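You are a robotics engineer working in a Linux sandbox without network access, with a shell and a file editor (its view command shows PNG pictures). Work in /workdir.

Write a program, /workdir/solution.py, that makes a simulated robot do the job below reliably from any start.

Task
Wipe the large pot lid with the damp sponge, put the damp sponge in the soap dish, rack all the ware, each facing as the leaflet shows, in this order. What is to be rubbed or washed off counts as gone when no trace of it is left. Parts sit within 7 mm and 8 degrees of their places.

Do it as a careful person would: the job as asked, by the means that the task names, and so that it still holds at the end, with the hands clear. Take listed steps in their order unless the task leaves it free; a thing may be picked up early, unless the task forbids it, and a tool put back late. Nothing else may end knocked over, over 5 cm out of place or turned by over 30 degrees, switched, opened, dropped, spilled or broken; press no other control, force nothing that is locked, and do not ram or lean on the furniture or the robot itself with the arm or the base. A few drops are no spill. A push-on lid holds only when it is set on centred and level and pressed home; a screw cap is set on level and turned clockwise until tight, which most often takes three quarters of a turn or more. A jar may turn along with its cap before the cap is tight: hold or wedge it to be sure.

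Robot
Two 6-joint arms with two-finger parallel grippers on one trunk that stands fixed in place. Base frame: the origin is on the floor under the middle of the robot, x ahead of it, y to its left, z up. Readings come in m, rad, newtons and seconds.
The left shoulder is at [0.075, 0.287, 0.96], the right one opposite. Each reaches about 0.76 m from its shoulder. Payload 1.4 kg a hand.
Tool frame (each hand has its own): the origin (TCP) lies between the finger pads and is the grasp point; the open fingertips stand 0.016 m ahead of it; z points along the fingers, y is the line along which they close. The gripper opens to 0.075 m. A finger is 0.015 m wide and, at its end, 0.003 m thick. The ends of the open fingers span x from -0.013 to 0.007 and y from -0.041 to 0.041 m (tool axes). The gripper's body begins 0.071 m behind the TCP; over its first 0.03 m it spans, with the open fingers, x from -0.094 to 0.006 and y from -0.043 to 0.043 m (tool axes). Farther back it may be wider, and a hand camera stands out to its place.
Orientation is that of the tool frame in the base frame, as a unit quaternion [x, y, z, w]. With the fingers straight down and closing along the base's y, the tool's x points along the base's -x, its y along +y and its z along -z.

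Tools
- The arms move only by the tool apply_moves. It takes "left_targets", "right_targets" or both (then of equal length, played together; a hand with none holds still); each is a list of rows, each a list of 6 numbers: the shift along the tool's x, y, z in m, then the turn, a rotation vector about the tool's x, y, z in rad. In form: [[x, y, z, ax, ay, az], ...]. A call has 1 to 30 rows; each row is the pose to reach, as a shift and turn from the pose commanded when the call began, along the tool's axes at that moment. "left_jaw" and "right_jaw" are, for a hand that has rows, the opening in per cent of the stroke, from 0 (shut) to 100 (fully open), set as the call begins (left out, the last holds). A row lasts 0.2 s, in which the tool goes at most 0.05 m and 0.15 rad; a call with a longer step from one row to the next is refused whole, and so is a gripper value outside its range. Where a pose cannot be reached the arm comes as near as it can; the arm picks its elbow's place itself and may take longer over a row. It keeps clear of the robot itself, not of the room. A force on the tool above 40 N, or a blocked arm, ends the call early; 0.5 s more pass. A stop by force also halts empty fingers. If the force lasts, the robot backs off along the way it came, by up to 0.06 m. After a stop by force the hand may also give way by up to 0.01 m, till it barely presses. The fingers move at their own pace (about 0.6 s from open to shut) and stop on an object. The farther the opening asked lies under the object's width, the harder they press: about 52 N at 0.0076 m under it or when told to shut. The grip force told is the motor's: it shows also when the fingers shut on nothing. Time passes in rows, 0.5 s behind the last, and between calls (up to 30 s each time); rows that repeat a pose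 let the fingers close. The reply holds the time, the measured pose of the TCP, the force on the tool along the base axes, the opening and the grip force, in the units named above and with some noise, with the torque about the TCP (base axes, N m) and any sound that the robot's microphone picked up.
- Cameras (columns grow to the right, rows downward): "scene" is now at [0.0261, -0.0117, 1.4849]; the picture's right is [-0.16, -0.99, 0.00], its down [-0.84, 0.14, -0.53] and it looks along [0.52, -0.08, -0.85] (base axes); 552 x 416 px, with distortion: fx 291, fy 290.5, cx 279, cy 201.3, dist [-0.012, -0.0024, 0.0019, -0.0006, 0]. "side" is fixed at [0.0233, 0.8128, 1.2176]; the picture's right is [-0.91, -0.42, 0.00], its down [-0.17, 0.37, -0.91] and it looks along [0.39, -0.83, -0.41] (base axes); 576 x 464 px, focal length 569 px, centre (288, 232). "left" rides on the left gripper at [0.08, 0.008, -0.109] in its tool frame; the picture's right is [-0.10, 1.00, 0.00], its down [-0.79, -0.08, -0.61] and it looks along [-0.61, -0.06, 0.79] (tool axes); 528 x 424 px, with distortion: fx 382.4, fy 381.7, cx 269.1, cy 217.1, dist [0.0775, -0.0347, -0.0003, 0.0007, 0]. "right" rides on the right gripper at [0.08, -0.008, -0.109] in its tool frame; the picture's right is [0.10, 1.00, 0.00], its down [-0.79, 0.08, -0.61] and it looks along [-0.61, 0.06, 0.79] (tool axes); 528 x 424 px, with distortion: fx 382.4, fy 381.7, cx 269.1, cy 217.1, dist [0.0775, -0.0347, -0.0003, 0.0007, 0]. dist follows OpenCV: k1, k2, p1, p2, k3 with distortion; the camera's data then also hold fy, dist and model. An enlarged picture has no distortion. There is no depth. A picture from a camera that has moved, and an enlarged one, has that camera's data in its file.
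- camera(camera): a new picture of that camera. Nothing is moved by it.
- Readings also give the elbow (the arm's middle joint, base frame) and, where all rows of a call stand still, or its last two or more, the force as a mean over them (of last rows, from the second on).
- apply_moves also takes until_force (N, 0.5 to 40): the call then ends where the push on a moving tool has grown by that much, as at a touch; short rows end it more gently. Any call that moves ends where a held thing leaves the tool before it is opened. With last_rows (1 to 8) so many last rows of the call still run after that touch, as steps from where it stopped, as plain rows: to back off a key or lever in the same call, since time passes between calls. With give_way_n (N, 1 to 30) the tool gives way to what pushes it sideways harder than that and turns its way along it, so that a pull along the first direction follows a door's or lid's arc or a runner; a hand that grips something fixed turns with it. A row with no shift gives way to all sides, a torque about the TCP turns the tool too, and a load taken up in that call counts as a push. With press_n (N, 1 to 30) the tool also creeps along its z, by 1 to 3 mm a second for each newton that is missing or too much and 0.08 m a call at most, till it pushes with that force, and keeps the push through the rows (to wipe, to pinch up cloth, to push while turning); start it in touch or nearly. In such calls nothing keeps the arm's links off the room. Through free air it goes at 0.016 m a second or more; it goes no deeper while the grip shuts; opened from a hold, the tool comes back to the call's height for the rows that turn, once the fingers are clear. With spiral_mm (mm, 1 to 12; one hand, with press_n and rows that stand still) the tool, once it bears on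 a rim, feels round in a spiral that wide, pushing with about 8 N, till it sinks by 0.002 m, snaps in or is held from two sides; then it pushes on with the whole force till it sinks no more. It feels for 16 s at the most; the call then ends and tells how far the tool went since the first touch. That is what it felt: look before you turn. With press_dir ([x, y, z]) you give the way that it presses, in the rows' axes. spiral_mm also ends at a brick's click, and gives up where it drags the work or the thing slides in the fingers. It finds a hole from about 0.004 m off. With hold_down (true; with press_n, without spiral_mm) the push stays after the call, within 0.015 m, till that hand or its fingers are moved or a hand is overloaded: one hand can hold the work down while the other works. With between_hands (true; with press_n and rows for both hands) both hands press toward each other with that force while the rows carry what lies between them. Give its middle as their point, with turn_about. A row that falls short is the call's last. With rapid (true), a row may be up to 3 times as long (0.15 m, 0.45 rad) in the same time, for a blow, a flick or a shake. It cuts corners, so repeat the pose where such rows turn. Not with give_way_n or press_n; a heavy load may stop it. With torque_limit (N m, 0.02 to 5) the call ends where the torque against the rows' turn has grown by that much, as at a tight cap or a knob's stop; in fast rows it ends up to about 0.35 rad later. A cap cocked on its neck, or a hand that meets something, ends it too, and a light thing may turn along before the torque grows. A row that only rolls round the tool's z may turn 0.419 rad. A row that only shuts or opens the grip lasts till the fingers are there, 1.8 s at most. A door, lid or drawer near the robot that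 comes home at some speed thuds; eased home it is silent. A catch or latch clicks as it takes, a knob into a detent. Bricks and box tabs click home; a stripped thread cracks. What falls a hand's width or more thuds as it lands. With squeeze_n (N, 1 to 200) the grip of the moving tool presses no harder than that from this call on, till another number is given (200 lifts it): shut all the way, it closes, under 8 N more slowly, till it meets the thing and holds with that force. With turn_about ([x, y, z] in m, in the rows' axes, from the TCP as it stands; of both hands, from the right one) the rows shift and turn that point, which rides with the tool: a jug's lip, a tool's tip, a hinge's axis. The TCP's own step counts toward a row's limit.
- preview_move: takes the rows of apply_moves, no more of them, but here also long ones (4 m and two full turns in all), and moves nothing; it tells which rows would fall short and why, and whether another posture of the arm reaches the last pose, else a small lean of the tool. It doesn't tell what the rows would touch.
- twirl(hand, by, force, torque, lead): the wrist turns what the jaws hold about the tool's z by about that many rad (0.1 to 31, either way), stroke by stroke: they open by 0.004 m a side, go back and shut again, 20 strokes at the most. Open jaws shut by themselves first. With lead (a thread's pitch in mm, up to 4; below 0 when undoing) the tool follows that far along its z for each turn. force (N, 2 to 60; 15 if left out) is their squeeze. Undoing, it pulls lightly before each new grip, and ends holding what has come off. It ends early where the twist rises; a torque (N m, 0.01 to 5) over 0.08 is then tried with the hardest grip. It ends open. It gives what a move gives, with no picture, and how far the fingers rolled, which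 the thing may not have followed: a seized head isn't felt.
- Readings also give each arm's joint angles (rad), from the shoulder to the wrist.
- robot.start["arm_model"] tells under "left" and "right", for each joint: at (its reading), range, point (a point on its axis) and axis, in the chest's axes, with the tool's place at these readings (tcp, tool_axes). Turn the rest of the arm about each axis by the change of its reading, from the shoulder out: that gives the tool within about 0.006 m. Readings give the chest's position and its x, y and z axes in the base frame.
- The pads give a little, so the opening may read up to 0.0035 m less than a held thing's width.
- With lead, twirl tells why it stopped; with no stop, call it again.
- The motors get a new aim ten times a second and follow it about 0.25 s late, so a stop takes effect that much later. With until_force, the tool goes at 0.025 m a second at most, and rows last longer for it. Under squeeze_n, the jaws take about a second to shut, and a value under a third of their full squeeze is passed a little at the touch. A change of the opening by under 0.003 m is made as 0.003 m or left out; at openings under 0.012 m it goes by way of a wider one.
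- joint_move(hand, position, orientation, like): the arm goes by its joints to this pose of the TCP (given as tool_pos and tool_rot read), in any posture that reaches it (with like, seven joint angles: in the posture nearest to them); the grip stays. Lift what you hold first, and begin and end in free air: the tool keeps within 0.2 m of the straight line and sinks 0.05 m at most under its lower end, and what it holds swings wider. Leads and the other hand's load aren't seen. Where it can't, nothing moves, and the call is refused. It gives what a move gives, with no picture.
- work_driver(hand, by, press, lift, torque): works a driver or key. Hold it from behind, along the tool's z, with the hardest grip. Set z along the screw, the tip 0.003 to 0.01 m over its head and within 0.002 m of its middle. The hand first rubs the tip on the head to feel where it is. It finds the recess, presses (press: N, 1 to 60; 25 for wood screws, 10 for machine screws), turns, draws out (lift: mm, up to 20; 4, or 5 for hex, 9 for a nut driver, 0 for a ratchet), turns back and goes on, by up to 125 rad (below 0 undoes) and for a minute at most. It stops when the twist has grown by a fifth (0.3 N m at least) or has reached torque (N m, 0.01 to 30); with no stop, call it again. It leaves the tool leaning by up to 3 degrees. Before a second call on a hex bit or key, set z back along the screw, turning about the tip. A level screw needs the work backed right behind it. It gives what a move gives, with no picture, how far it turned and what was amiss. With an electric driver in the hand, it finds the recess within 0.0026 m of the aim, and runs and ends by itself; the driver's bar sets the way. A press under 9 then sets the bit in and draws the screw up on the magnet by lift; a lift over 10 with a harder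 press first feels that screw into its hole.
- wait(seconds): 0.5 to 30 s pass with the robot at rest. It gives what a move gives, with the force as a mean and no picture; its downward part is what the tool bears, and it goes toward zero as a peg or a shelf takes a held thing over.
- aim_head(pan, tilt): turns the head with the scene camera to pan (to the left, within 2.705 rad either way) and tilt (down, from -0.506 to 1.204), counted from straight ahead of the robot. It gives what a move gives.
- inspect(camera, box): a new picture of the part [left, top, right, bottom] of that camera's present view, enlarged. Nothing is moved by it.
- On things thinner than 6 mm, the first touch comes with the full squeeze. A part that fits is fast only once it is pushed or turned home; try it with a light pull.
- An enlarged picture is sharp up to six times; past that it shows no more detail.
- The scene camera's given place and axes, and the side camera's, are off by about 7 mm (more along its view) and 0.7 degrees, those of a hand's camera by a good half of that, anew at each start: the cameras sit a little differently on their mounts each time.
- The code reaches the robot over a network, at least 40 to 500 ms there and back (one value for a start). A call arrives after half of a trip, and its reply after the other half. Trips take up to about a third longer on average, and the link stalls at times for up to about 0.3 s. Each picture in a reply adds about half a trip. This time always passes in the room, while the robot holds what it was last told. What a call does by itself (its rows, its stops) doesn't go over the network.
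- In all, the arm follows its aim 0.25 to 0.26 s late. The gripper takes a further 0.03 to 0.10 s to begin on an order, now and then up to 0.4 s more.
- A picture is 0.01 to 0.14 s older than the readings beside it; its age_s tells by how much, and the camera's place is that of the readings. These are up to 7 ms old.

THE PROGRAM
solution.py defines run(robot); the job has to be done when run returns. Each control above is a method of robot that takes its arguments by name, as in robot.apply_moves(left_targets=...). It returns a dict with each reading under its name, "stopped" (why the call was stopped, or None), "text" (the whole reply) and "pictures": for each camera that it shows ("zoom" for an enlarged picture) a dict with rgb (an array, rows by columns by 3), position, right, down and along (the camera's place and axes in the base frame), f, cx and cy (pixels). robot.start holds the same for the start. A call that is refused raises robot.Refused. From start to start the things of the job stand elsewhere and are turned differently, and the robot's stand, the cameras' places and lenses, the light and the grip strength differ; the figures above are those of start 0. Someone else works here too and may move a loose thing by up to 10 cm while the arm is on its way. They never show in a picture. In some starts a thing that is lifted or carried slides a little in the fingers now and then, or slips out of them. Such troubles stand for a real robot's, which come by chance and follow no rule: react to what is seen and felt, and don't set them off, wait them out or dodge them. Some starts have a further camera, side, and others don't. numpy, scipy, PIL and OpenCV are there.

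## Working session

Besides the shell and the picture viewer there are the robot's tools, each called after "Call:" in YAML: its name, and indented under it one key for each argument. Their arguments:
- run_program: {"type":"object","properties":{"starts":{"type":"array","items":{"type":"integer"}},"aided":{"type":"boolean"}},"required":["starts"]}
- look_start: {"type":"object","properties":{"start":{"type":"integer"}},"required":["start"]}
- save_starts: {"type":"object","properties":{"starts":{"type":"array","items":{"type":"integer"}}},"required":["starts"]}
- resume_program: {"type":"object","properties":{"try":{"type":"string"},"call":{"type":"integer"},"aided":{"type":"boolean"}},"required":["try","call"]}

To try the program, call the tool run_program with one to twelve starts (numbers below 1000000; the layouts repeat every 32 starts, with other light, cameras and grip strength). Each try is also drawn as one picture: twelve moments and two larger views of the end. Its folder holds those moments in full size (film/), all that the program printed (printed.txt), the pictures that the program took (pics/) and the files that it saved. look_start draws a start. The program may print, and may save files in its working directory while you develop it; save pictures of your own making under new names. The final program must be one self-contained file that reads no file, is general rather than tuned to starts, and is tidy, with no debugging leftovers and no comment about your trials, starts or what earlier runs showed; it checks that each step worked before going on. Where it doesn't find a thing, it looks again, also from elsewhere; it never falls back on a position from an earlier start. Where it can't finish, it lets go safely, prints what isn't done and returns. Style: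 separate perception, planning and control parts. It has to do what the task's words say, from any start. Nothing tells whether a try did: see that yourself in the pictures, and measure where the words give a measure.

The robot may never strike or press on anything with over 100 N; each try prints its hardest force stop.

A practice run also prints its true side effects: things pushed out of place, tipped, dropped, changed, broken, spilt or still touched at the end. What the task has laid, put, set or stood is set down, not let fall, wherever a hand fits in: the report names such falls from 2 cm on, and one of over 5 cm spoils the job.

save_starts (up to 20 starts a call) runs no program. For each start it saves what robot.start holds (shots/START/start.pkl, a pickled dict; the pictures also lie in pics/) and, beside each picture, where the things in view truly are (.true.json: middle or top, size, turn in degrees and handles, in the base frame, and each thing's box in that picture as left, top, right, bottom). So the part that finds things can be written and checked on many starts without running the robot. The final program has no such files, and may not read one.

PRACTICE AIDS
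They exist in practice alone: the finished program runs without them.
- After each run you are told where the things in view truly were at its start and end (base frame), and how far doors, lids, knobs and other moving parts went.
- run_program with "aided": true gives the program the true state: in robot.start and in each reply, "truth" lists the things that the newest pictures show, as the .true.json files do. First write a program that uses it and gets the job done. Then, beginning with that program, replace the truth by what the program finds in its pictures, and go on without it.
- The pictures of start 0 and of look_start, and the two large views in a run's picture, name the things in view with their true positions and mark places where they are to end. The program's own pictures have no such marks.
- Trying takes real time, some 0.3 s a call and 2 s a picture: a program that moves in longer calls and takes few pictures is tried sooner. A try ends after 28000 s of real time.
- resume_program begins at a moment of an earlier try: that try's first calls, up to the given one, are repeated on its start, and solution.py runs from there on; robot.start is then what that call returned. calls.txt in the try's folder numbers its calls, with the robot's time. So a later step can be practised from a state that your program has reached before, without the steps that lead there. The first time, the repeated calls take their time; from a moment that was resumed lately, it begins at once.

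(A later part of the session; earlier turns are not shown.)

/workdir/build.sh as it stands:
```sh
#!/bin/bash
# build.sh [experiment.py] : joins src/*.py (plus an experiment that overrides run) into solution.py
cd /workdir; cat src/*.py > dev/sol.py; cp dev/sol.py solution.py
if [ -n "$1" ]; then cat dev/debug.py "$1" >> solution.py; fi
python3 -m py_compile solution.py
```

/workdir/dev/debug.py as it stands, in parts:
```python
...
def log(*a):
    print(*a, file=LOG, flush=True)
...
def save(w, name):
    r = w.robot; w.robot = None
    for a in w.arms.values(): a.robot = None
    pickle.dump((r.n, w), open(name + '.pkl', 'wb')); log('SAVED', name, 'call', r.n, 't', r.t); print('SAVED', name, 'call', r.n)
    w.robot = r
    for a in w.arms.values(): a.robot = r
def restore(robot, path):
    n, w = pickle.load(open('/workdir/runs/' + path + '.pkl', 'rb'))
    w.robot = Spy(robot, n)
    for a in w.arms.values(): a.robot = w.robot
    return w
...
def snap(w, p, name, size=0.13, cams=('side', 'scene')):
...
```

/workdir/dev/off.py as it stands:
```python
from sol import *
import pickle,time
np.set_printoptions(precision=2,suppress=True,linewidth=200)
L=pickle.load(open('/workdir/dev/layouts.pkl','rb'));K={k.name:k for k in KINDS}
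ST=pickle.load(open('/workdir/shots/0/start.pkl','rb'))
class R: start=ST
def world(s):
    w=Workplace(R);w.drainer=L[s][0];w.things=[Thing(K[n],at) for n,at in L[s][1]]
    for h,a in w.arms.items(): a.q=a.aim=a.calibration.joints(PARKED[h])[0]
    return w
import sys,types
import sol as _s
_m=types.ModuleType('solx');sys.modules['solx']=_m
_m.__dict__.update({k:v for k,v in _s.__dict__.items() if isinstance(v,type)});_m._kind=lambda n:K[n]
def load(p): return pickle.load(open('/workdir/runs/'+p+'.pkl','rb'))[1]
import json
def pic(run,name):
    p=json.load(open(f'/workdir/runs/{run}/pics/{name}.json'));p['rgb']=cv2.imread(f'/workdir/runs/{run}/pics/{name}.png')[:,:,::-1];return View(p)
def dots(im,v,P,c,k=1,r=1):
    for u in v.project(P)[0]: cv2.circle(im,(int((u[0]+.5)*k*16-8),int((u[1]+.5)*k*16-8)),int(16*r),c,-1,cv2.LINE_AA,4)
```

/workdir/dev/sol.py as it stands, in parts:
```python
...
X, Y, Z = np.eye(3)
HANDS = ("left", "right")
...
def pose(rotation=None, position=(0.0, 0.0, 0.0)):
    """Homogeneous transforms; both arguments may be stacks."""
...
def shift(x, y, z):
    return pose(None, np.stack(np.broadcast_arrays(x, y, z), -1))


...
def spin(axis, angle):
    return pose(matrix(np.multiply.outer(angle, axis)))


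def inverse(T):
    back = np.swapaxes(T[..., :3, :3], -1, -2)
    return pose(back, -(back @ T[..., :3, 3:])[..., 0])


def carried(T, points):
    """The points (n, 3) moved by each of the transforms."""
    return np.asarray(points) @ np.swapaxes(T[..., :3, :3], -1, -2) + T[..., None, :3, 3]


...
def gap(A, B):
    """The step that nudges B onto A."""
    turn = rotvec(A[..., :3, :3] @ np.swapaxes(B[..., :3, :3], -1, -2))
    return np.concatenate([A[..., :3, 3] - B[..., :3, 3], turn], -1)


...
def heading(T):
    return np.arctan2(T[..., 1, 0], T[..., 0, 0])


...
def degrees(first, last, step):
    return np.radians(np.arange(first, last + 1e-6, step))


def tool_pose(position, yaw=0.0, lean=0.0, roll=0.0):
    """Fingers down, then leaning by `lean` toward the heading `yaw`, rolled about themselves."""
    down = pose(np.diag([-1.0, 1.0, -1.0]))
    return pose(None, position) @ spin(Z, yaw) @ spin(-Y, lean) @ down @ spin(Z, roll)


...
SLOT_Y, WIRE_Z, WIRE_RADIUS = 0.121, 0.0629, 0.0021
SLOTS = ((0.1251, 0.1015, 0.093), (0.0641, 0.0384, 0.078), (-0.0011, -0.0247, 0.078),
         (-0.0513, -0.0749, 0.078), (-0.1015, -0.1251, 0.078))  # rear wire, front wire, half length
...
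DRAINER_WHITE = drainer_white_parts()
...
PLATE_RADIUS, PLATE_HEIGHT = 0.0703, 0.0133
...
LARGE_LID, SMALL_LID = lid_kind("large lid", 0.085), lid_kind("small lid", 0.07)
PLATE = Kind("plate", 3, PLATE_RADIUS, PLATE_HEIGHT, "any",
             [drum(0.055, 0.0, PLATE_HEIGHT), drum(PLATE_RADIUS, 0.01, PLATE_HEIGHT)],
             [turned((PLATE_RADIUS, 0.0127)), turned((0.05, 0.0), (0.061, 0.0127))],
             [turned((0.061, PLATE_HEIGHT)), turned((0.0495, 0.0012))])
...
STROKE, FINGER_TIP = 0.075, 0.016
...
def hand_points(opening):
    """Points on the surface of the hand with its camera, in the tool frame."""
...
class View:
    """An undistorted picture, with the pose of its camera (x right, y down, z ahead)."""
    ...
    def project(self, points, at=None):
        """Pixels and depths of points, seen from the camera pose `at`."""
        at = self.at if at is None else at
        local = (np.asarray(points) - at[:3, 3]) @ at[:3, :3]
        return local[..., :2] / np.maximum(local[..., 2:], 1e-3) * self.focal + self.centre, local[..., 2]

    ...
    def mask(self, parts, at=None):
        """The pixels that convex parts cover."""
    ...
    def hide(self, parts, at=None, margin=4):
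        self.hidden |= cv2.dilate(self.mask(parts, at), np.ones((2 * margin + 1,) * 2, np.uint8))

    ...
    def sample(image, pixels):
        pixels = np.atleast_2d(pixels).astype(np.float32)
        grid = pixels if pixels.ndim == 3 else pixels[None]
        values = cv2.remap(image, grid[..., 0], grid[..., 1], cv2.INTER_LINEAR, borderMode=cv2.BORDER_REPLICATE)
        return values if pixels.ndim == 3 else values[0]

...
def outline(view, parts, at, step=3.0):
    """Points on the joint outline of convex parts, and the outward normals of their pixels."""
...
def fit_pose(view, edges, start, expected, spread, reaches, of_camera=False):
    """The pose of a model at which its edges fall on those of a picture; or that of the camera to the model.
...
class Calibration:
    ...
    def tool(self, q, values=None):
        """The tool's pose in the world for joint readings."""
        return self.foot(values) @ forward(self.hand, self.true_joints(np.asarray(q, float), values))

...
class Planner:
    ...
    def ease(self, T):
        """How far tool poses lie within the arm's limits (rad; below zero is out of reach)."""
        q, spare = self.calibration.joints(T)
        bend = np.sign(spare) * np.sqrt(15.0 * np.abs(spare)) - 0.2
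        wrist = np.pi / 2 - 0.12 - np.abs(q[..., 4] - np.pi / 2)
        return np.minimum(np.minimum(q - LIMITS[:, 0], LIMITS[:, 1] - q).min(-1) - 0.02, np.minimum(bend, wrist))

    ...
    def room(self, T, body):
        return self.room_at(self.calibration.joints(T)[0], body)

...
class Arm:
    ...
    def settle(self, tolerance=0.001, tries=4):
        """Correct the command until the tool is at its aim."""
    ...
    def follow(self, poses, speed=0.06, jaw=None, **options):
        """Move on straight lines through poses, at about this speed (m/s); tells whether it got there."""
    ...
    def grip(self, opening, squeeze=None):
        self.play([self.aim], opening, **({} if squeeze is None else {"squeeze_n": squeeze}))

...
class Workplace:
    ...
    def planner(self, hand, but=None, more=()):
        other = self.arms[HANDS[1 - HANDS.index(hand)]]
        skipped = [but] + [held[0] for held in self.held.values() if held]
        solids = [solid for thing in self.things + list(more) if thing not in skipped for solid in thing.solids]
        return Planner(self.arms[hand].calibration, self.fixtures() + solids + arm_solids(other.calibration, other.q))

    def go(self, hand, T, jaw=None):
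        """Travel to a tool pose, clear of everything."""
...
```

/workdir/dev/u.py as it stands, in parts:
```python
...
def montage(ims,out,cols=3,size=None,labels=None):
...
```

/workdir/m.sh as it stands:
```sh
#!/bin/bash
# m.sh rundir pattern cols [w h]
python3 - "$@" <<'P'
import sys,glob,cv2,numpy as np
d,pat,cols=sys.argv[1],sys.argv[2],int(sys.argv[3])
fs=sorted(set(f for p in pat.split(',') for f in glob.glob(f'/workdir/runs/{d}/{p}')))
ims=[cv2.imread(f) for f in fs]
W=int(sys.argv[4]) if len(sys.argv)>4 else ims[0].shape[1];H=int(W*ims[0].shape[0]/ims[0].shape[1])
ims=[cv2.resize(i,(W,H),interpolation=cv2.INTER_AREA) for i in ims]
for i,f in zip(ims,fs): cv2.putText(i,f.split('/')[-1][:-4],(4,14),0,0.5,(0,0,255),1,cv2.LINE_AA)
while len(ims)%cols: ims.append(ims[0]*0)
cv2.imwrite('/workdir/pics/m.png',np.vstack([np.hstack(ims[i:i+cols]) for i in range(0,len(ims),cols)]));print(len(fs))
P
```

View /workdir/pics/m.png

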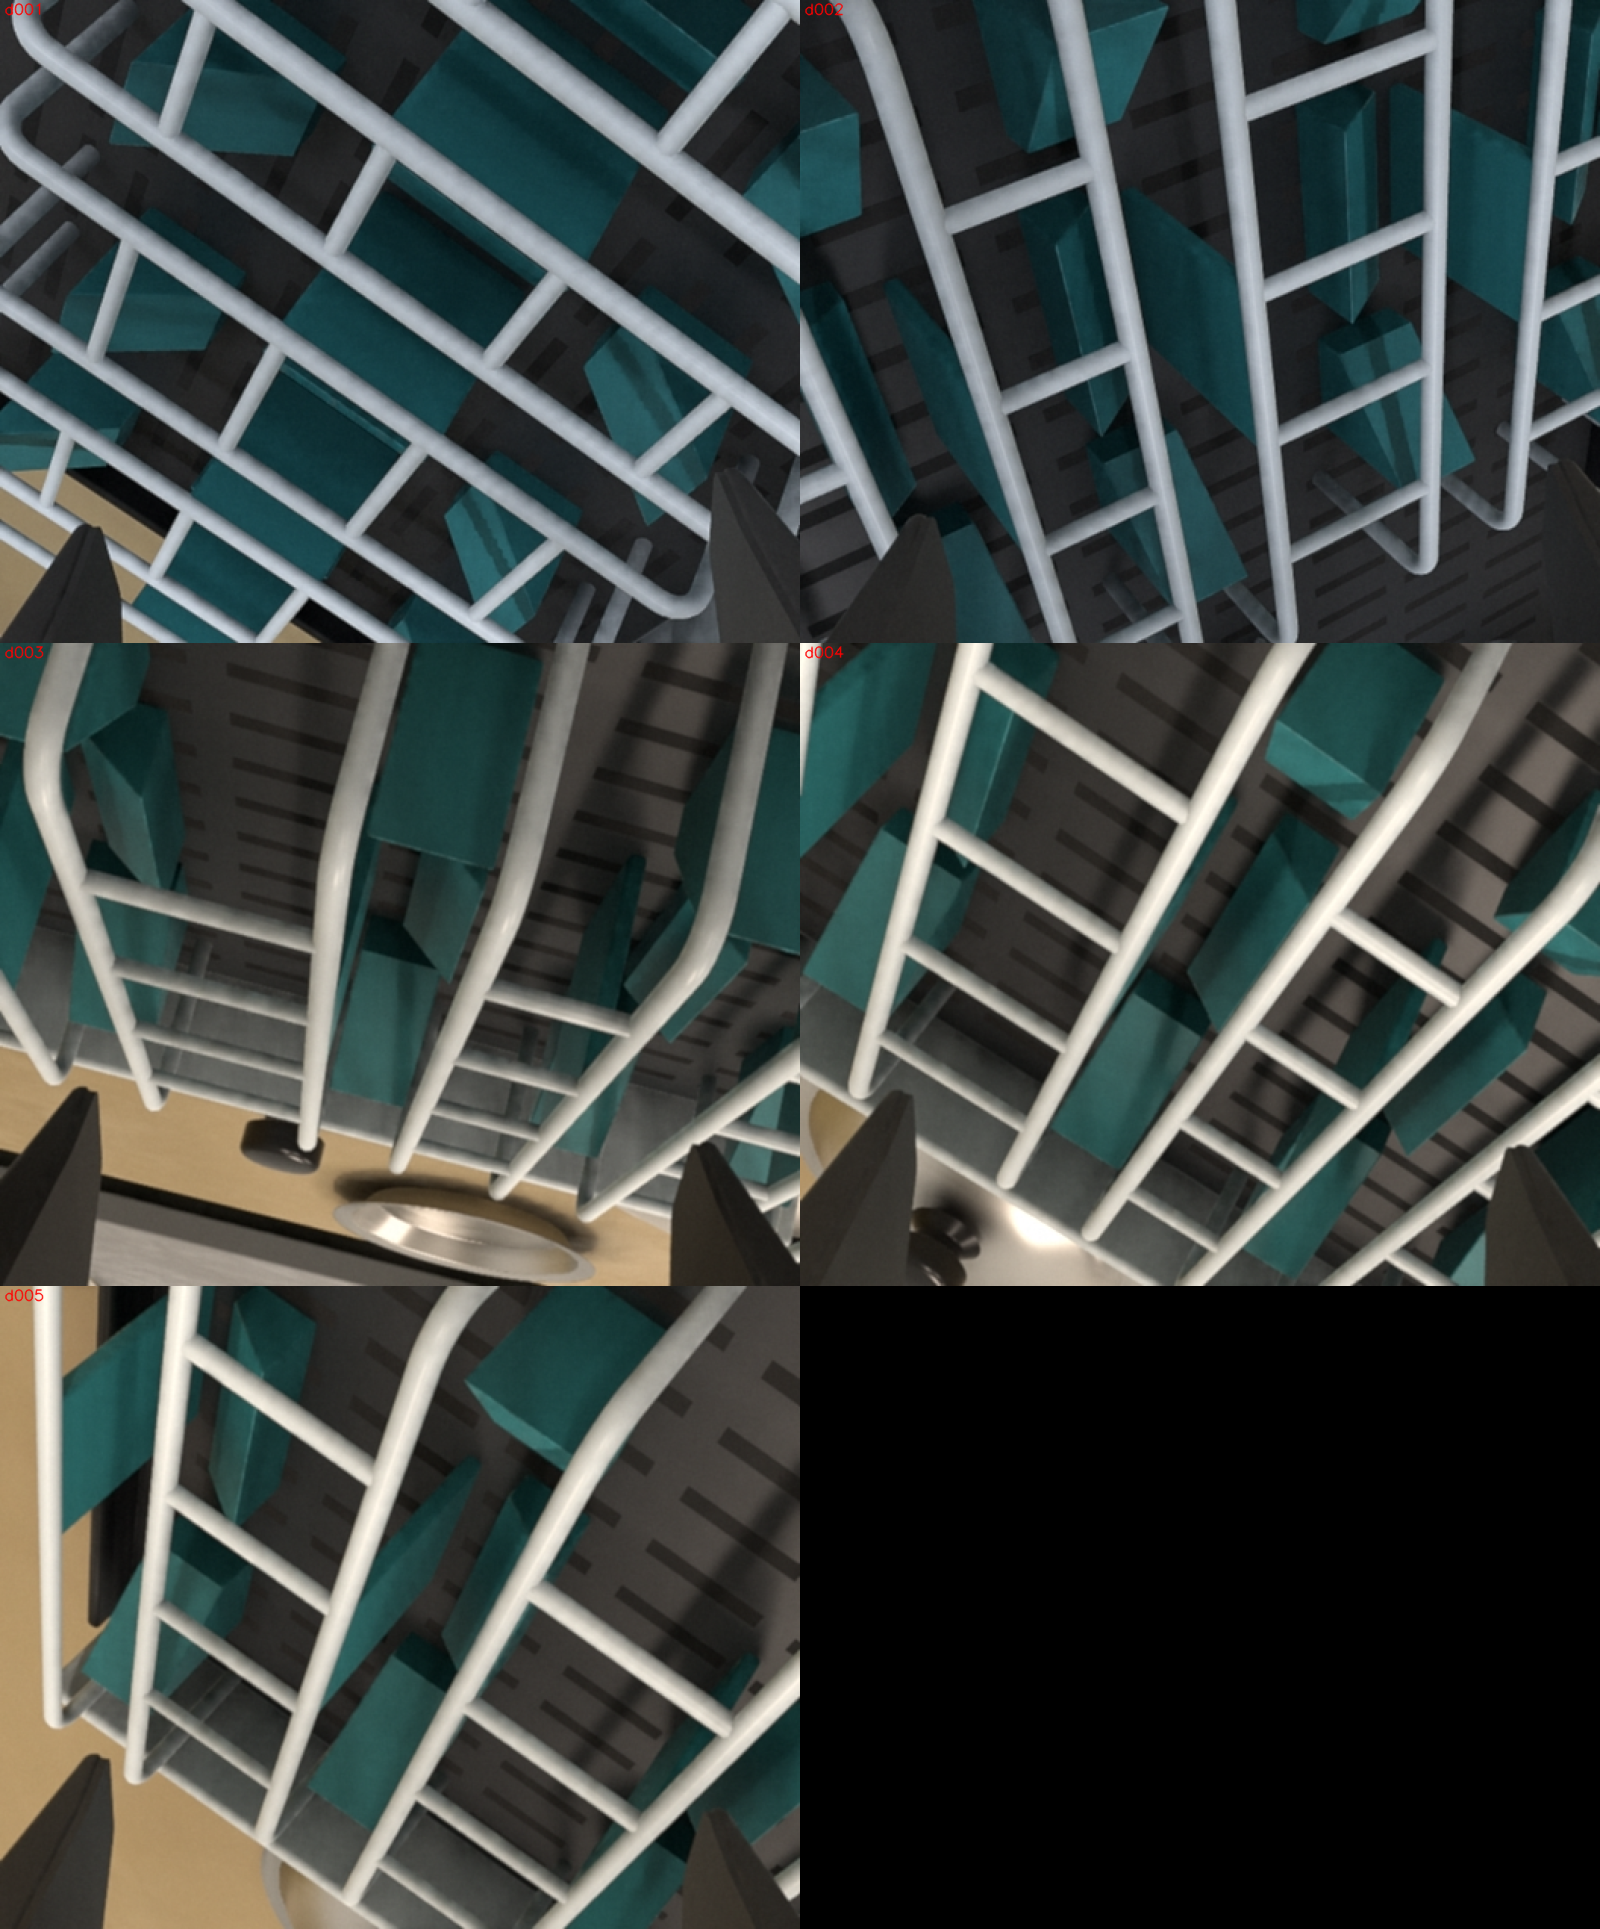

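```bash
cd /workdir/dev && cat > t22.py <<'P'
from off import *
from scipy.optimize import minimize
raw=pickle.load(open('../runs/020_start0/views.pkl','rb'));V=[]
for rgb,f,c,at in raw[::5]:
    v=View(dict(rgb=rgb,f=f[0],cx=c[0]+.5,cy=c[1]+.5,position=at[:3,3],right=at[:3,0],down=at[:3,1],along=at[:3,2]))
    v.hide([],margin=1)
    ft=fit_pose(v,lambda view,at:(view.smooth.min(2),*outline(view,DRAINER_WHITE[:96],at)),v.at,v.at,(0.005,0.01),(6,4,3,3),True);v.at=ft.at
    r,g,b=v.smooth.transpose(2,0,1);v.teal=((g-r)/(g+r+10)>0.13)
    v.ok=(cv2.dilate(v.mask(DRAINER_WHITE[:100]),np.ones((7,7)))==0);v.ok[300:,:110]=0;v.ok[300:,430:]=0;V.append(v)
def parts(p,k):
    xr=SLOTS[k][0]*1000;F=15.3;a0,a1,a2,w,h1,h2,b0,b1,b2,w2,g1,g2,c0,c1,d0,d1,d2,e1,e2=p
    P=[np.array([[x,s*w,z] for x,z in((a0,F),(a1,F),(a1,h1),(a2,h2),(a0,h2)) for s in(-1,1)]),
       np.array([[x,s*w2,z] for x,z in((b0,F),(b1,F),(b0,g1),(b2,g2),(b1,g2)) for s in(-1,1)])]
    P+=[np.array([[x,s*y,z] for y,z in((d0,F),(d1,F),(d0,e1),(d2,e2),(d1,e2)) for x in(c0,c1)]) for s in(-1,1)]
    return [(q+[xr,SLOT_Y*1000,0])/1000 for q in P]
p0=np.array([0,-3,-1,22,50,60,-12,-20,-18,20,30,40,-2,-20,36,58,56,26,45.])
X0=np.array([p0,p0,p0])
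def masks(X,v): return v.mask([q for k in range(5) for q in parts(X[min(k,2)],k)])>0
def cost(X): return sum(((masks(X,v)!=v.teal)&v.ok).sum() for v in V)
Xb=X0.copy();best=cost(Xb);rng=np.random.default_rng(0)
for it in range(14000):
    Y_=Xb.copy();n=rng.integers(1,4);k=rng.integers(3);i=rng.integers(19,size=n);d=rng.normal(size=n)*rng.choice([.4,1.5,4])
    if rng.random()<.3: d[:]=d[0]
    Y_[k,i]+=d
    c=cost(Y_)
    if c<best: best,Xb=c,Y_
print(best);print('a0,a1,a2,w,h1,h2,b0,b1,b2,w2,g1,g2,c0,c1,d0,d1,d2,e1,e2');print(Xb.round(1))
ims=[]
for v in V:
    im=v.rgb[:,:,::-1].copy();im[(masks(Xb,v)!=v.teal)&v.ok]=(0,0,255);ims.append(im)
cv2.imwrite('../pics/a.png',np.vstack([np.hstack(ims[:3]),np.hstack(ims[3:]+[ims[0]*0])]))
P
time python3 t22.py
```

```text
7113
a0,a1,a2,w,h1,h2,b0,b1,b2,w2,g1,g2,c0,c1,d0,d1,d2,e1,e2
[[ -0.9   1.2  -0.4  19.5  42.5  62.3 -10.6 -23.1 -19.   22.3  24.4  29.5  -1.7 -21.4  46.1  72.2  72.9  31.5  54. ]
 [  1.4  -1.5  -1.9  17.9  42.7  61.2 -10.7 -24.8 -25.9  21.9  24.3  34.7  -2.6 -23.1  35.6  61.6  59.9  25.5  50.5]
 [  1.4  -1.5  -1.6  18.1  45.3  62.4 -10.2 -22.8 -16.7  21.8  24.1  33.   -2.3 -21.2  35.5  61.7  60.6  25.   50.5]]
real	0m45.091s
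user	0m44.193s
sys	0m0.087s
```

View /workdir/pics/a.png

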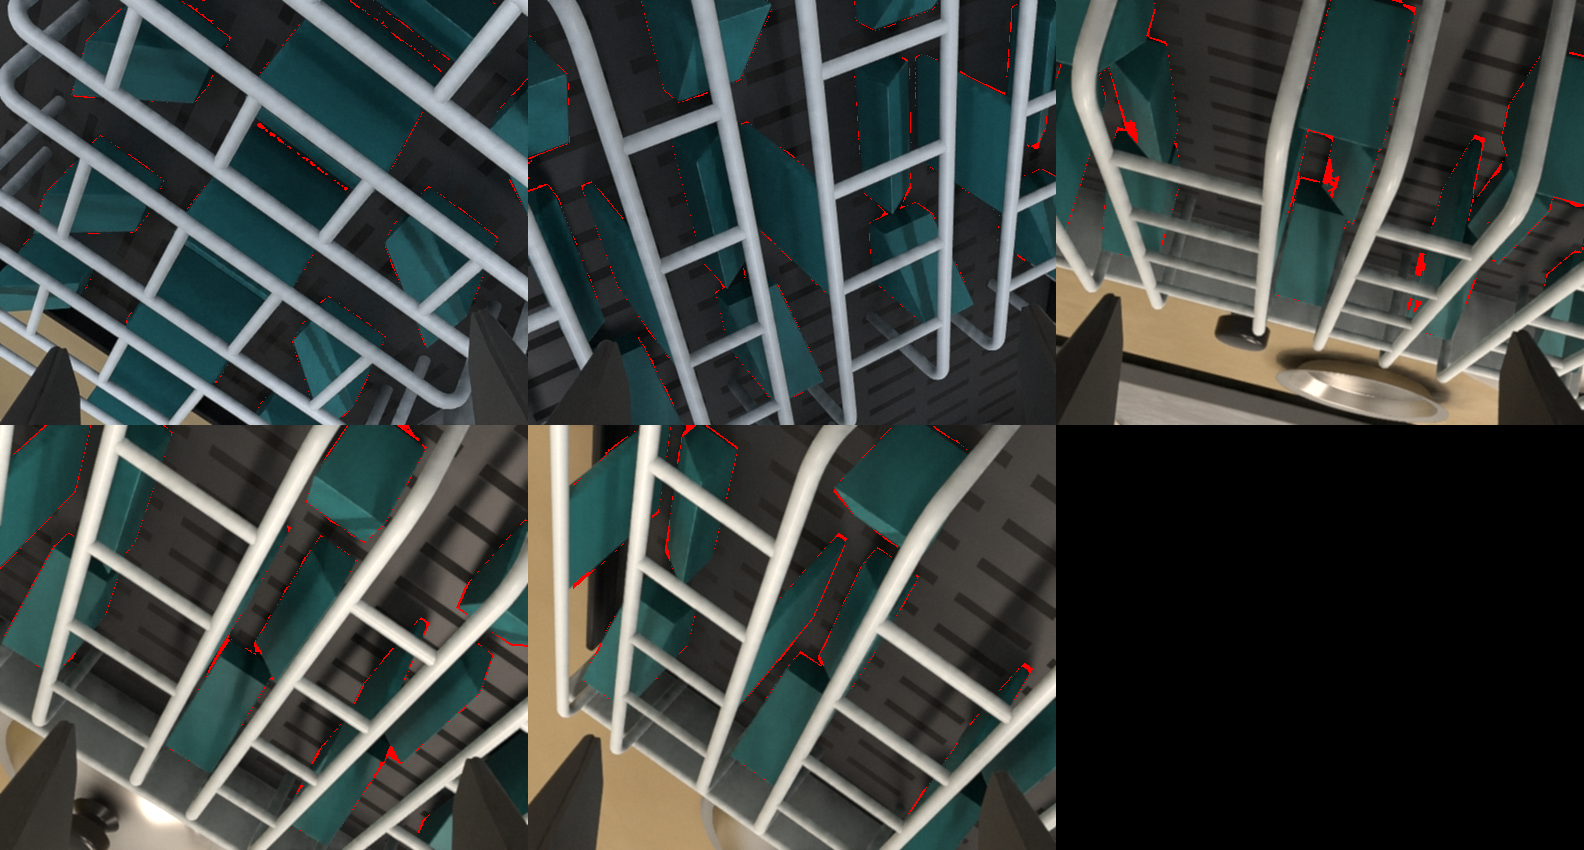

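```bash
cd /workdir/dev && cat > t23.py <<'P'
from off import *
def seat(k): return shift(SLOTS[k][0]-0.005,SLOT_Y,0.089)@spin(Y,np.pi/2)@shift(0,0,-0.0127)
def grasp(psi,roll,g=0): return spin(Z,psi)@tool_pose((-0.0625,0,0.0127),0,np.pi/2+g,roll)@shift(0,0,-FINGER_TIP)
body=hand_points(0.012)
for s in range(32):
    w=world(s);o='';th=w.things;w.things=[]
    for h in HANDS:
        pl=w.planner(h);o+=' | '+h
        for k in (2,3,4):
            res='  -   '
            for g in degrees(0,40,2.5):
                psi=degrees(-80,80,5);best=[]
                for r in (np.pi/2,-np.pi/2):
                    T=w.drainer@seat(k)@grasp(psi,r,g)
                    e=np.minimum(pl.ease(T),pl.ease(shift(0,0,0.06)@T));best.append(np.where(pl.room(T,body)>0.006,e,-1))
                e=np.max(best,0)
                if e.max()>0.02: res='%2d/%3d'%(round(np.degrees(g)),round(np.degrees(psi[e.argmax()])));break
            o+='  '+res
    print('%2d'%s,w.drainer[:2,3],'%4d'%np.degrees(heading(w.drainer)),o,[ '%d,%d'%tuple(100*(t.at-w.drainer)[:2,3]) for t in th if t.kind is PLATE])
P
python3 t23.py
```

```text
 0 [ 0.61 -0.13]    0  | left   0/-75   0/-60   0/-50 | right   2/ 65   0/ 60   0/ 50 ['-7,50', '-2,-54', '4,-33']
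 1 [0.65 0.01]    0  | left  12/-75   7/-65   0/-50 | right  15/ 80   2/ 70   0/ 65 ['0,-57', '-5,57', '5,-39']
 2 [ 0.62 -0.  ]    1  | left   7/-65   0/-55   0/-55 | right  10/ 65   0/ 70   0/ 60 ['-6,54', '3,-53', '6,-35']
 3 [0.61 0.05]    1  | left   7/-55   0/-45   0/-45 | right  12/ 65   0/ 70   0/ 65 ['5,-51', '4,-31', '2,55']
 4 [ 0.58 -0.16]    0  | left   0/-65   0/-55   0/-50 | right   0/ 65   0/ 55   0/ 50 ['-10,55', '-2,-54', '7,-33']
 5 [ 0.63 -0.05]   -1  | left   7/-75   0/-65   0/-60 | right   7/ 65   0/ 65   0/ 55 ['-19,53', '2,-54', '4,-32']
 6 [0.66 0.05]    8  | left   5/-75   0/-60   0/-55 | right  25/ 70  10/ 70   0/ 70 ['-2,-35', '3,-55', '2,52']
 7 [ 0.59 -0.01]   -2  | left   7/-60   0/-50   0/-45 | right   0/ 65   0/ 60   0/ 55 ['-5,55', '6,-34', '12,-55']
 8 [ 0.57 -0.05]   -5  | left   5/-60   0/-50   0/-50 | right   0/ 65   0/ 55   0/ 50 ['-7,-58', '0,-34', '3,55']
 9 [ 0.57 -0.07]    0  | left   0/-60   0/-55   0/-50 | right   0/ 65   0/ 55   0/ 45 ['0,-54', '2,-33', '6,55']
10 [ 0.6 -0.1]    0  | left   0/-70   0/-55   0/-50 | right   2/ 65   0/ 60   0/ 50 ['2,57', '3,-55', '11,-33']
11 [ 0.63 -0.01]    0  | left   7/-80   2/-60   0/-55 | right  12/ 65   0/ 70   0/ 60 ['0,-56', '-4,56', '5,-37']
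12 [ 0.69 -0.01]    0  | left  15/-80  10/-75   2/-60 | right  20/ 75  10/ 70   0/ 70 ['-19,54', '1,-51', '3,-32']
13 [ 0.58 -0.05]    2  | left   0/-60   0/-55   0/-50 | right   0/ 65   0/ 55   0/ 50 ['-3,-55', '5,-36', '4,54']
14 [ 0.63 -0.1 ]   -4  | left  10/-80   2/-80   0/-60 | right   5/ 65   0/ 65   0/ 55 ['-13,56', '-1,-53', '3,-34']
15 [0.61 0.  ]    2  | left   5/-60   0/-60   0/-55 | right   7/ 65   0/ 70   0/ 60 ['0,51', '4,-33', '8,-51']
16 [ 0.69 -0.11]    0  | left  12/-80   5/-80   0/-65 | right  15/ 80   7/ 70   0/ 70 ['-3,53', '0,-52', '4,-32']
17 [ 0.62 -0.04]   -1  | left   7/-70   0/-60   0/-60 | right   5/ 65   0/ 65   0/ 55 ['-1,-55', '4,-36', '5,52']
18 [ 0.66 -0.02] -173  | left    -       -       -    | right    -       -       -    ['-17,-53', '-2,53', '-1,-34']
19 [ 0.56 -0.07]    0  | left   0/-60   0/-55   0/-50 | right   0/ 60   0/ 50   0/ 45 ['2,58', '3,-36', '5,-57']
20 [0.59 0.04]    3  | left   2/-55   0/-50   0/-50 | right   7/ 65   0/ 65   0/ 60 ['-6,-55', '-16,57', '7,-34']
21 [0.7  0.02]   -1  | left  20/-80  15/-75  10/-60 | right  28/ 75  12/ 70   0/ 70 ['-13,56', '0,-57', '7,-36']
22 [ 0.61 -0.05]    1  | left   0/-75   0/-60   0/-50 | right   5/ 65   0/ 65   0/ 50 ['-3,-55', '0,-34', '8,52']
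23 [0.65 0.01]   -3  | left  15/-80  12/-65   5/-45 | right  15/ 80   0/ 70   0/ 65 ['3,-33', '4,-49', '1,52']
24 [ 0.61 -0.01]    0  | left   5/-75   0/-55   0/-55 | right   7/ 65   0/ 65   0/ 55 ['-4,53', '4,-54', '6,-34']
25 [ 0.61 -0.04]    0  | left   5/-65   0/-60   0/-55 | right   5/ 65   0/ 65   0/ 55 ['-4,55', '7,-57', '9,-34']
26 [ 0.62 -0.06]    0  | left   5/-75   0/-65   0/-55 | right   5/ 65   0/ 65   0/ 55 ['-1,-53', '1,-34', '4,56']
27 [0.55 0.06]    0  | left   2/-40   0/-35   0/-35 | right   0/ 65   0/ 60   0/ 55 ['3,-54', '-4,53', '6,-32']
28 [ 0.56 -0.16]   -1  | left   0/-60   0/-50   0/-45 | right   0/ 60   0/ 50   0/ 45 ['-3,55', '-5,-54', '3,-34']
29 [ 0.65 -0.05]    0  | left   7/-80   2/-75   0/-60 | right  12/ 65   0/ 70   0/ 60 ['-9,-55', '1,-35', '3,56']
30 [ 0.63 -0.05]   -4  | left  10/-80   5/-75   0/-55 | right   7/ 65   0/ 65   0/ 55 ['0,54', '-9,-54', '5,-34']
31 [ 0.64 -0.09]   -2  | left   7/-80   2/-70   0/-60 | right   7/ 65   0/ 70   0/ 55 ['-17,53', '-4,-55', '5,-34']
```

```bash
cd /workdir && cat > dev/e6.py <<'P'
def seat(k): return shift(SLOTS[k][0]-0.0045,SLOT_Y,0.089)@spin(Y,np.pi/2)@shift(0,0,-0.0127)
def grasp(psi,roll): return spin(Z,psi)@tool_pose((-0.0625,0,0.0127),0,np.pi/2,roll)@shift(0,0,-FINGER_TIP)
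def run(robot):
    w=restore(robot,'016_start0/atplate');h='left';a=w.arms[h];D=w.drainer
    plate=max((t for t in w.things if t.kind is PLATE),key=lambda t:t.at[1,3])
    G=a.calibration.tool(a.aim)
    a.grip(0,15);a.follow([shift(0,0,0.07)@G],0.04);a.grip(0,200);a.follow([shift(0,0,0.12)@G]);log(a.opening)
    roll=np.pi/2
    w.held[h]=(plate,inverse(grasp(0,roll)))
    w.go('right',D@tool_pose((-0.015-0.12*np.cos(1.4),SLOT_Y-0.19*np.sin(1.4),0.12),1.4,np.radians(42)))
    th=np.radians(25);psi=np.radians(-60);k=2
    g=grasp(psi,roll);up=seat(k)@g;pinch=(up@shift(0,0,0.012))[:3,3]
    lean=lambda T:pose(None,pinch)@spin(Y,-th)@pose(None,-pinch)@T
    final=lean(up);P=final@inverse(g);tip=carried(P,[[PLATE_RADIUS,0,0.0127]])[0]
    entry=pose(None,np.array([SLOTS[k][0]-0.013,SLOT_Y,WIRE_Z-0.009])-tip)@final
    hover=shift(-0.01,0,0.03)@entry;upright=shift(0,0,0.033)@final
    p=carried(D,[[-0.02,SLOT_Y,0.08]])[0];C=('side','scene','right')
    w.go(h,D@shift(0,0,0.02)@hover);a.follow([D@hover]);a.settle();save(w,'preinsert')
    for n,T in (('entry',entry),('upright',upright),('half',shift(0,0,0.015)@final),('final',final)):
        ok=a.follow([D@T],0.02,until_force=12,squeeze_n=25);log(n,ok,a.opening,a.force,gap(a.at,D@T)*1000);snap(w,p,n,0.12,C)
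        if not ok: break
    a.grip(0.012);snap(w,p,'open',0.12,C)
    a.follow([a.at@shift(0,0,-0.04)],0.03);snap(w,p,'back',0.12,C)
P
./build.sh dev/e6.py
```

```text
(no output)
```

Call:
resume_program:
  try: "016_start0"
  call: 75

```text
start 0: the program ran to its end; ended at 181 s after 32 calls; force stops 0; side effects: none; picture: runs/021_start0/film.png
truly, at the start (base frame, m): 
truly, at the end (base frame, m): 
SAVED preinsert call 83
```

```bash
cd /workdir && cat runs/021_start0/log.txt | cut -c1-200; ./m.sh 021_start0 'd0*.png' 1 1050
```

```text
0.002
SAVED preinsert call 83 t 163.8
entry True 0.0023 [-1.2  0.3  0.9] [ 0.09 -1.2   1.16 -0.91 -9.71 -3.07]
upright True 0.0032 [-7.4  1.3  1.5] [-16.14  -4.01  -2.35 -28.19  84.79 -17.26]
half True 0.0041 [-3.3  1.9  4.3] [-14.85  -8.09   4.02 -56.89  78.02 -39.87]
final True 0.0049 [-2.8  3.7  5.4] [-12.89  -6.31   5.47 -53.72  72.48 -32.61]
6
```

View /workdir/pics/m.png

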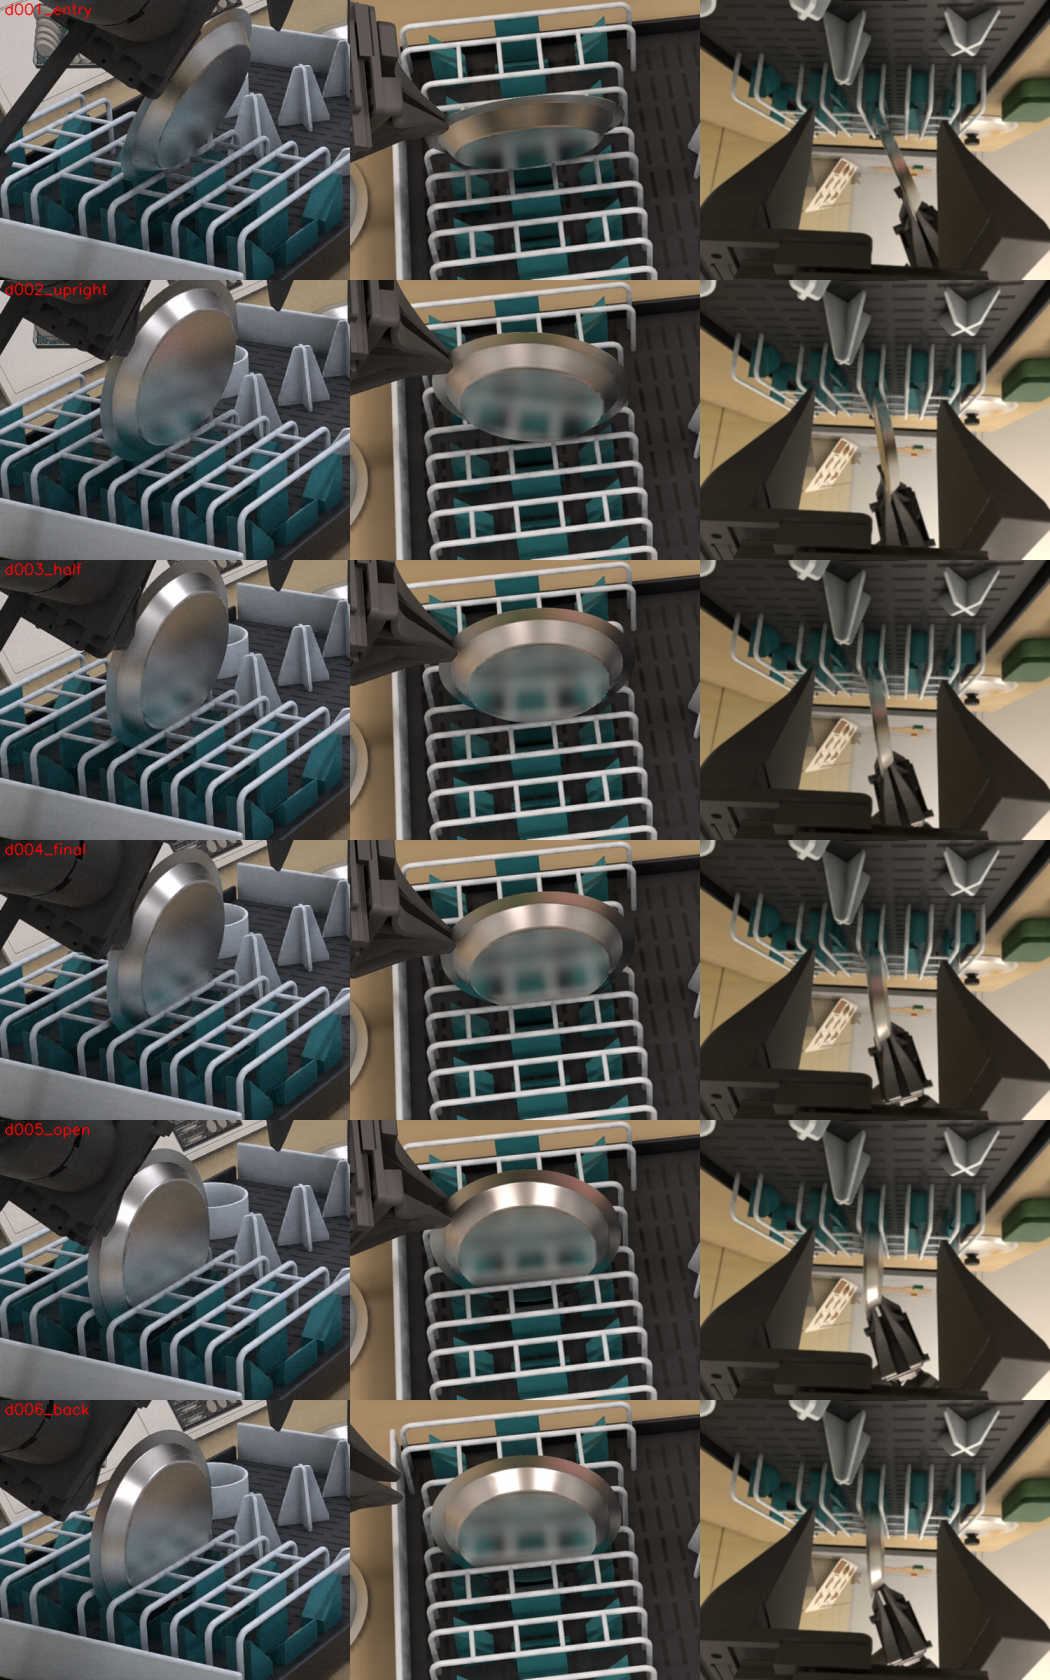

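```bash
cd /workdir/dev && cat mk_mos.py t16.py | head -50; ls -la *.pkl
```

```text
from sol import *
from u import montage
import pickle,glob,time
np.set_printoptions(precision=1,suppress=True,linewidth=200)
out={}
for s in range(32):
    d=pickle.load(open(glob.glob(f'../runs/01[234]_start{s}/data.pkl')[0],'rb'))
    R=d['R'];D=shift(R[0,3],R[1,3],0)@spin(Z,heading(R));fix=shift(0,0,-R[2,3])
    vs=[View(p) for p in d['tiles']]
    for v in vs: v.at=fix@v.told
    t=time.time()
    m=overhead_view(vs,carried(D,corners((-0.17,0.17),(-0.25,0.25),(0,0.07))))
    ex=inverse(D)@m.at
    f=fit_camera([m],drainer_edges,inverse(fix@R)@m.at,ex,(0.02,0.015),(6,4,3,2,2,2))
    R2=inverse(fix)@m.at@inverse(f.at)
    D=shift(R2[0,3],R2[1,3],0)@spin(Z,heading(R2));fix=D@inverse(R2)
    for v in vs: v.at=fix@v.told
    m=overhead_view(vs,D[:3,3]+corners((-0.4,0.22),(-0.72,0.72),(0,0.09)))
    print(s,round(f.share,2),f.count,R2[:3,3]*1000,rotvec(R2[:3,:3]@D[:3,:3].T)*1000,np.degrees(heading(D)).round(1),gap(R2,R)*1000,m.rgb.shape,round(time.time()-t,2))
    out[s]=(D,dict(rgb=m.rgb,f=m.focal[0],cx=m.centre[0]+.5,cy=m.centre[1]+.5,position=m.at[:3,3],right=m.at[:3,0],down=m.at[:3,1],along=m.at[:3,2]),m.hidden)
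pickle.dump(out,open('mos.pkl','wb'))
montage([out[s][1]['rgb'][:,:,::-1] for s in (1,3,5,18,21,22)],'/workdir/pics/m.png',2,(980,430),(1,3,5,18,21,22))
from sol import *
from u import montage
import pickle,time,sys
M=pickle.load(open('mos.pkl','rb'));ims=[];S=[int(x) for x in sys.argv[1:]] or range(32);out={}
def draw(im,v,t,col=(0,0,255)):
    at=inverse(t.at)@v.at;_,p,n=thing_edges(t.kind)(v,at)
    for u in v.project(p,at)[0]: cv2.circle(im,(int(u[0]*16),int(u[1]*16)),8,col,-1,cv2.LINE_AA,4)
for s in S:
    D,pic,hid=M[s];v=View(pic);v.hidden=hid
    t=time.time();matches=[];things=find_things(v,D,{k:k.count for k in KINDS});t=time.time()-t
    o=''
    for k in KINDS:
        o+=' | '+k.name[:3]+' '+' '.join('%.2f'%x.score for x in things if x.kind is k)+' (%.2f)'%max([0]+[x.score for _,x in matches if x.kind is k and x not in things])
    print(s,len(things),'%.1fs'%t,o)
    out[s]=(D,[(x.kind.name,x.at) for x in things])
    im=v.rgb[:,:,::-1].copy()
    for x in things: draw(im,v,x)
    ims.append(im[100:680,140:1500])
montage(ims[:2],'/workdir/pics/m.png',1)
if len(S)==32: pickle.dump(out,open('layouts.pkl','wb'))
-rw-r--r-- 1 agent agent  99518430 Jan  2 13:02 gviews.pkl
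-rw-r--r-- 1 agent agent     79081 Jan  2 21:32 layouts.pkl
-rw-r--r-- 1 agent agent 153285287 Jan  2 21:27 mos.pkl
-rw-r--r-- 1 agent agent     10705 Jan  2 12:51 poses.pkl
-rw-r--r-- 1 agent agent      6362 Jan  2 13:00 poses2.pkl
-rw-r--r-- 1 agent agent      5306 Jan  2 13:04 racks.pkl
-rw-r--r-- 1 agent agent  86883941 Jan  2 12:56 views0.pkl
-rw-r--r-- 1 agent agent  86885154 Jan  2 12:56 views1.pkl
-rw-r--r-- 1 agent agent  31547104 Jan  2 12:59 zooms.pkl
```

```bash
cd /workdir/dev && cat u.py | head -30; cat > t24.py <<'P'
from off import *
from u import montage
M=pickle.load(open('mos.pkl','rb'));ims=[]
for s in range(32):
    D,p,hid=M[s];v=View(p);w=world(s);lid=[t for t in w.things if t.kind is LARGE_LID][0]
    g=np.arange(-0.095,0.095,0.001);x,y=np.meshgrid(-g,-g,indexing='ij');r=np.hypot(x,y)
    z=np.interp(r,[0.015,0.047,0.077],[0.0155,0.011,0.0012])
    im=v.sample(v.rgb,v.project(np.dstack([x,y,z])+lid.at[:3,3])[0]);ims.append(im[:,:,::-1].copy())
montage(ims,'/workdir/pics/m.png',8,(190,190),range(32))
P
python3 t24.py
```

```text
import numpy as np, cv2, json, glob
np.set_printoptions(precision=4,suppress=True,linewidth=170)
def load(path):
    d=json.load(open(path[:-4]+'.json'))
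    d={k:(np.array(v,float) if isinstance(v,list) else v) for k,v in d.items()}
    d['rgb']=cv2.imread(path)[:,:,::-1].copy()
    return d
def ray(p,u,v):
    x=(u-p['cx'])/p['f']; y=(v-p['cy'])/p.get('fy',p['f'])
    if 'dist' in p:
        x,y=cv2.undistortPoints(np.array([[[x,y]]],float),np.eye(3),np.array(p['dist'],float))[0,0]
    d=p['right']*x+p['down']*y+p['along']; return d/np.linalg.norm(d)
def tri(obs):
    A=np.zeros((3,3));b=np.zeros(3)
    L=[]
    for p,u,v in obs:
        d=ray(p,u,v);M=np.eye(3)-np.outer(d,d);A+=M;b+=M@p['position'];L.append((M,p['position']))
    X=np.linalg.solve(A,b)
    return X,max(np.linalg.norm(M@(X-o)) for M,o in L)
def onz(p,u,v,z):
    d=ray(p,u,v);return p['position']+d*(z-p['position'][2])/d[2]
def montage(ims,out,cols=3,size=None,labels=None):
    ims=[cv2.imread(i) if isinstance(i,str) else np.ascontiguousarray(i) for i in ims]
    size=size or (ims[0].shape[1],ims[0].shape[0])
    ims=[cv2.resize(i,size,interpolation=cv2.INTER_AREA) for i in ims]
    if labels is not None:
        for i,l in zip(ims,labels): cv2.putText(i,str(l),(5,18),0,0.55,(0,0,255),2)
    while len(ims)%cols: ims.append(ims[0]*0)
    cv2.imwrite(out,np.vstack([np.hstack(ims[i:i+cols]) for i in range(0,len(ims),cols)]))
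```

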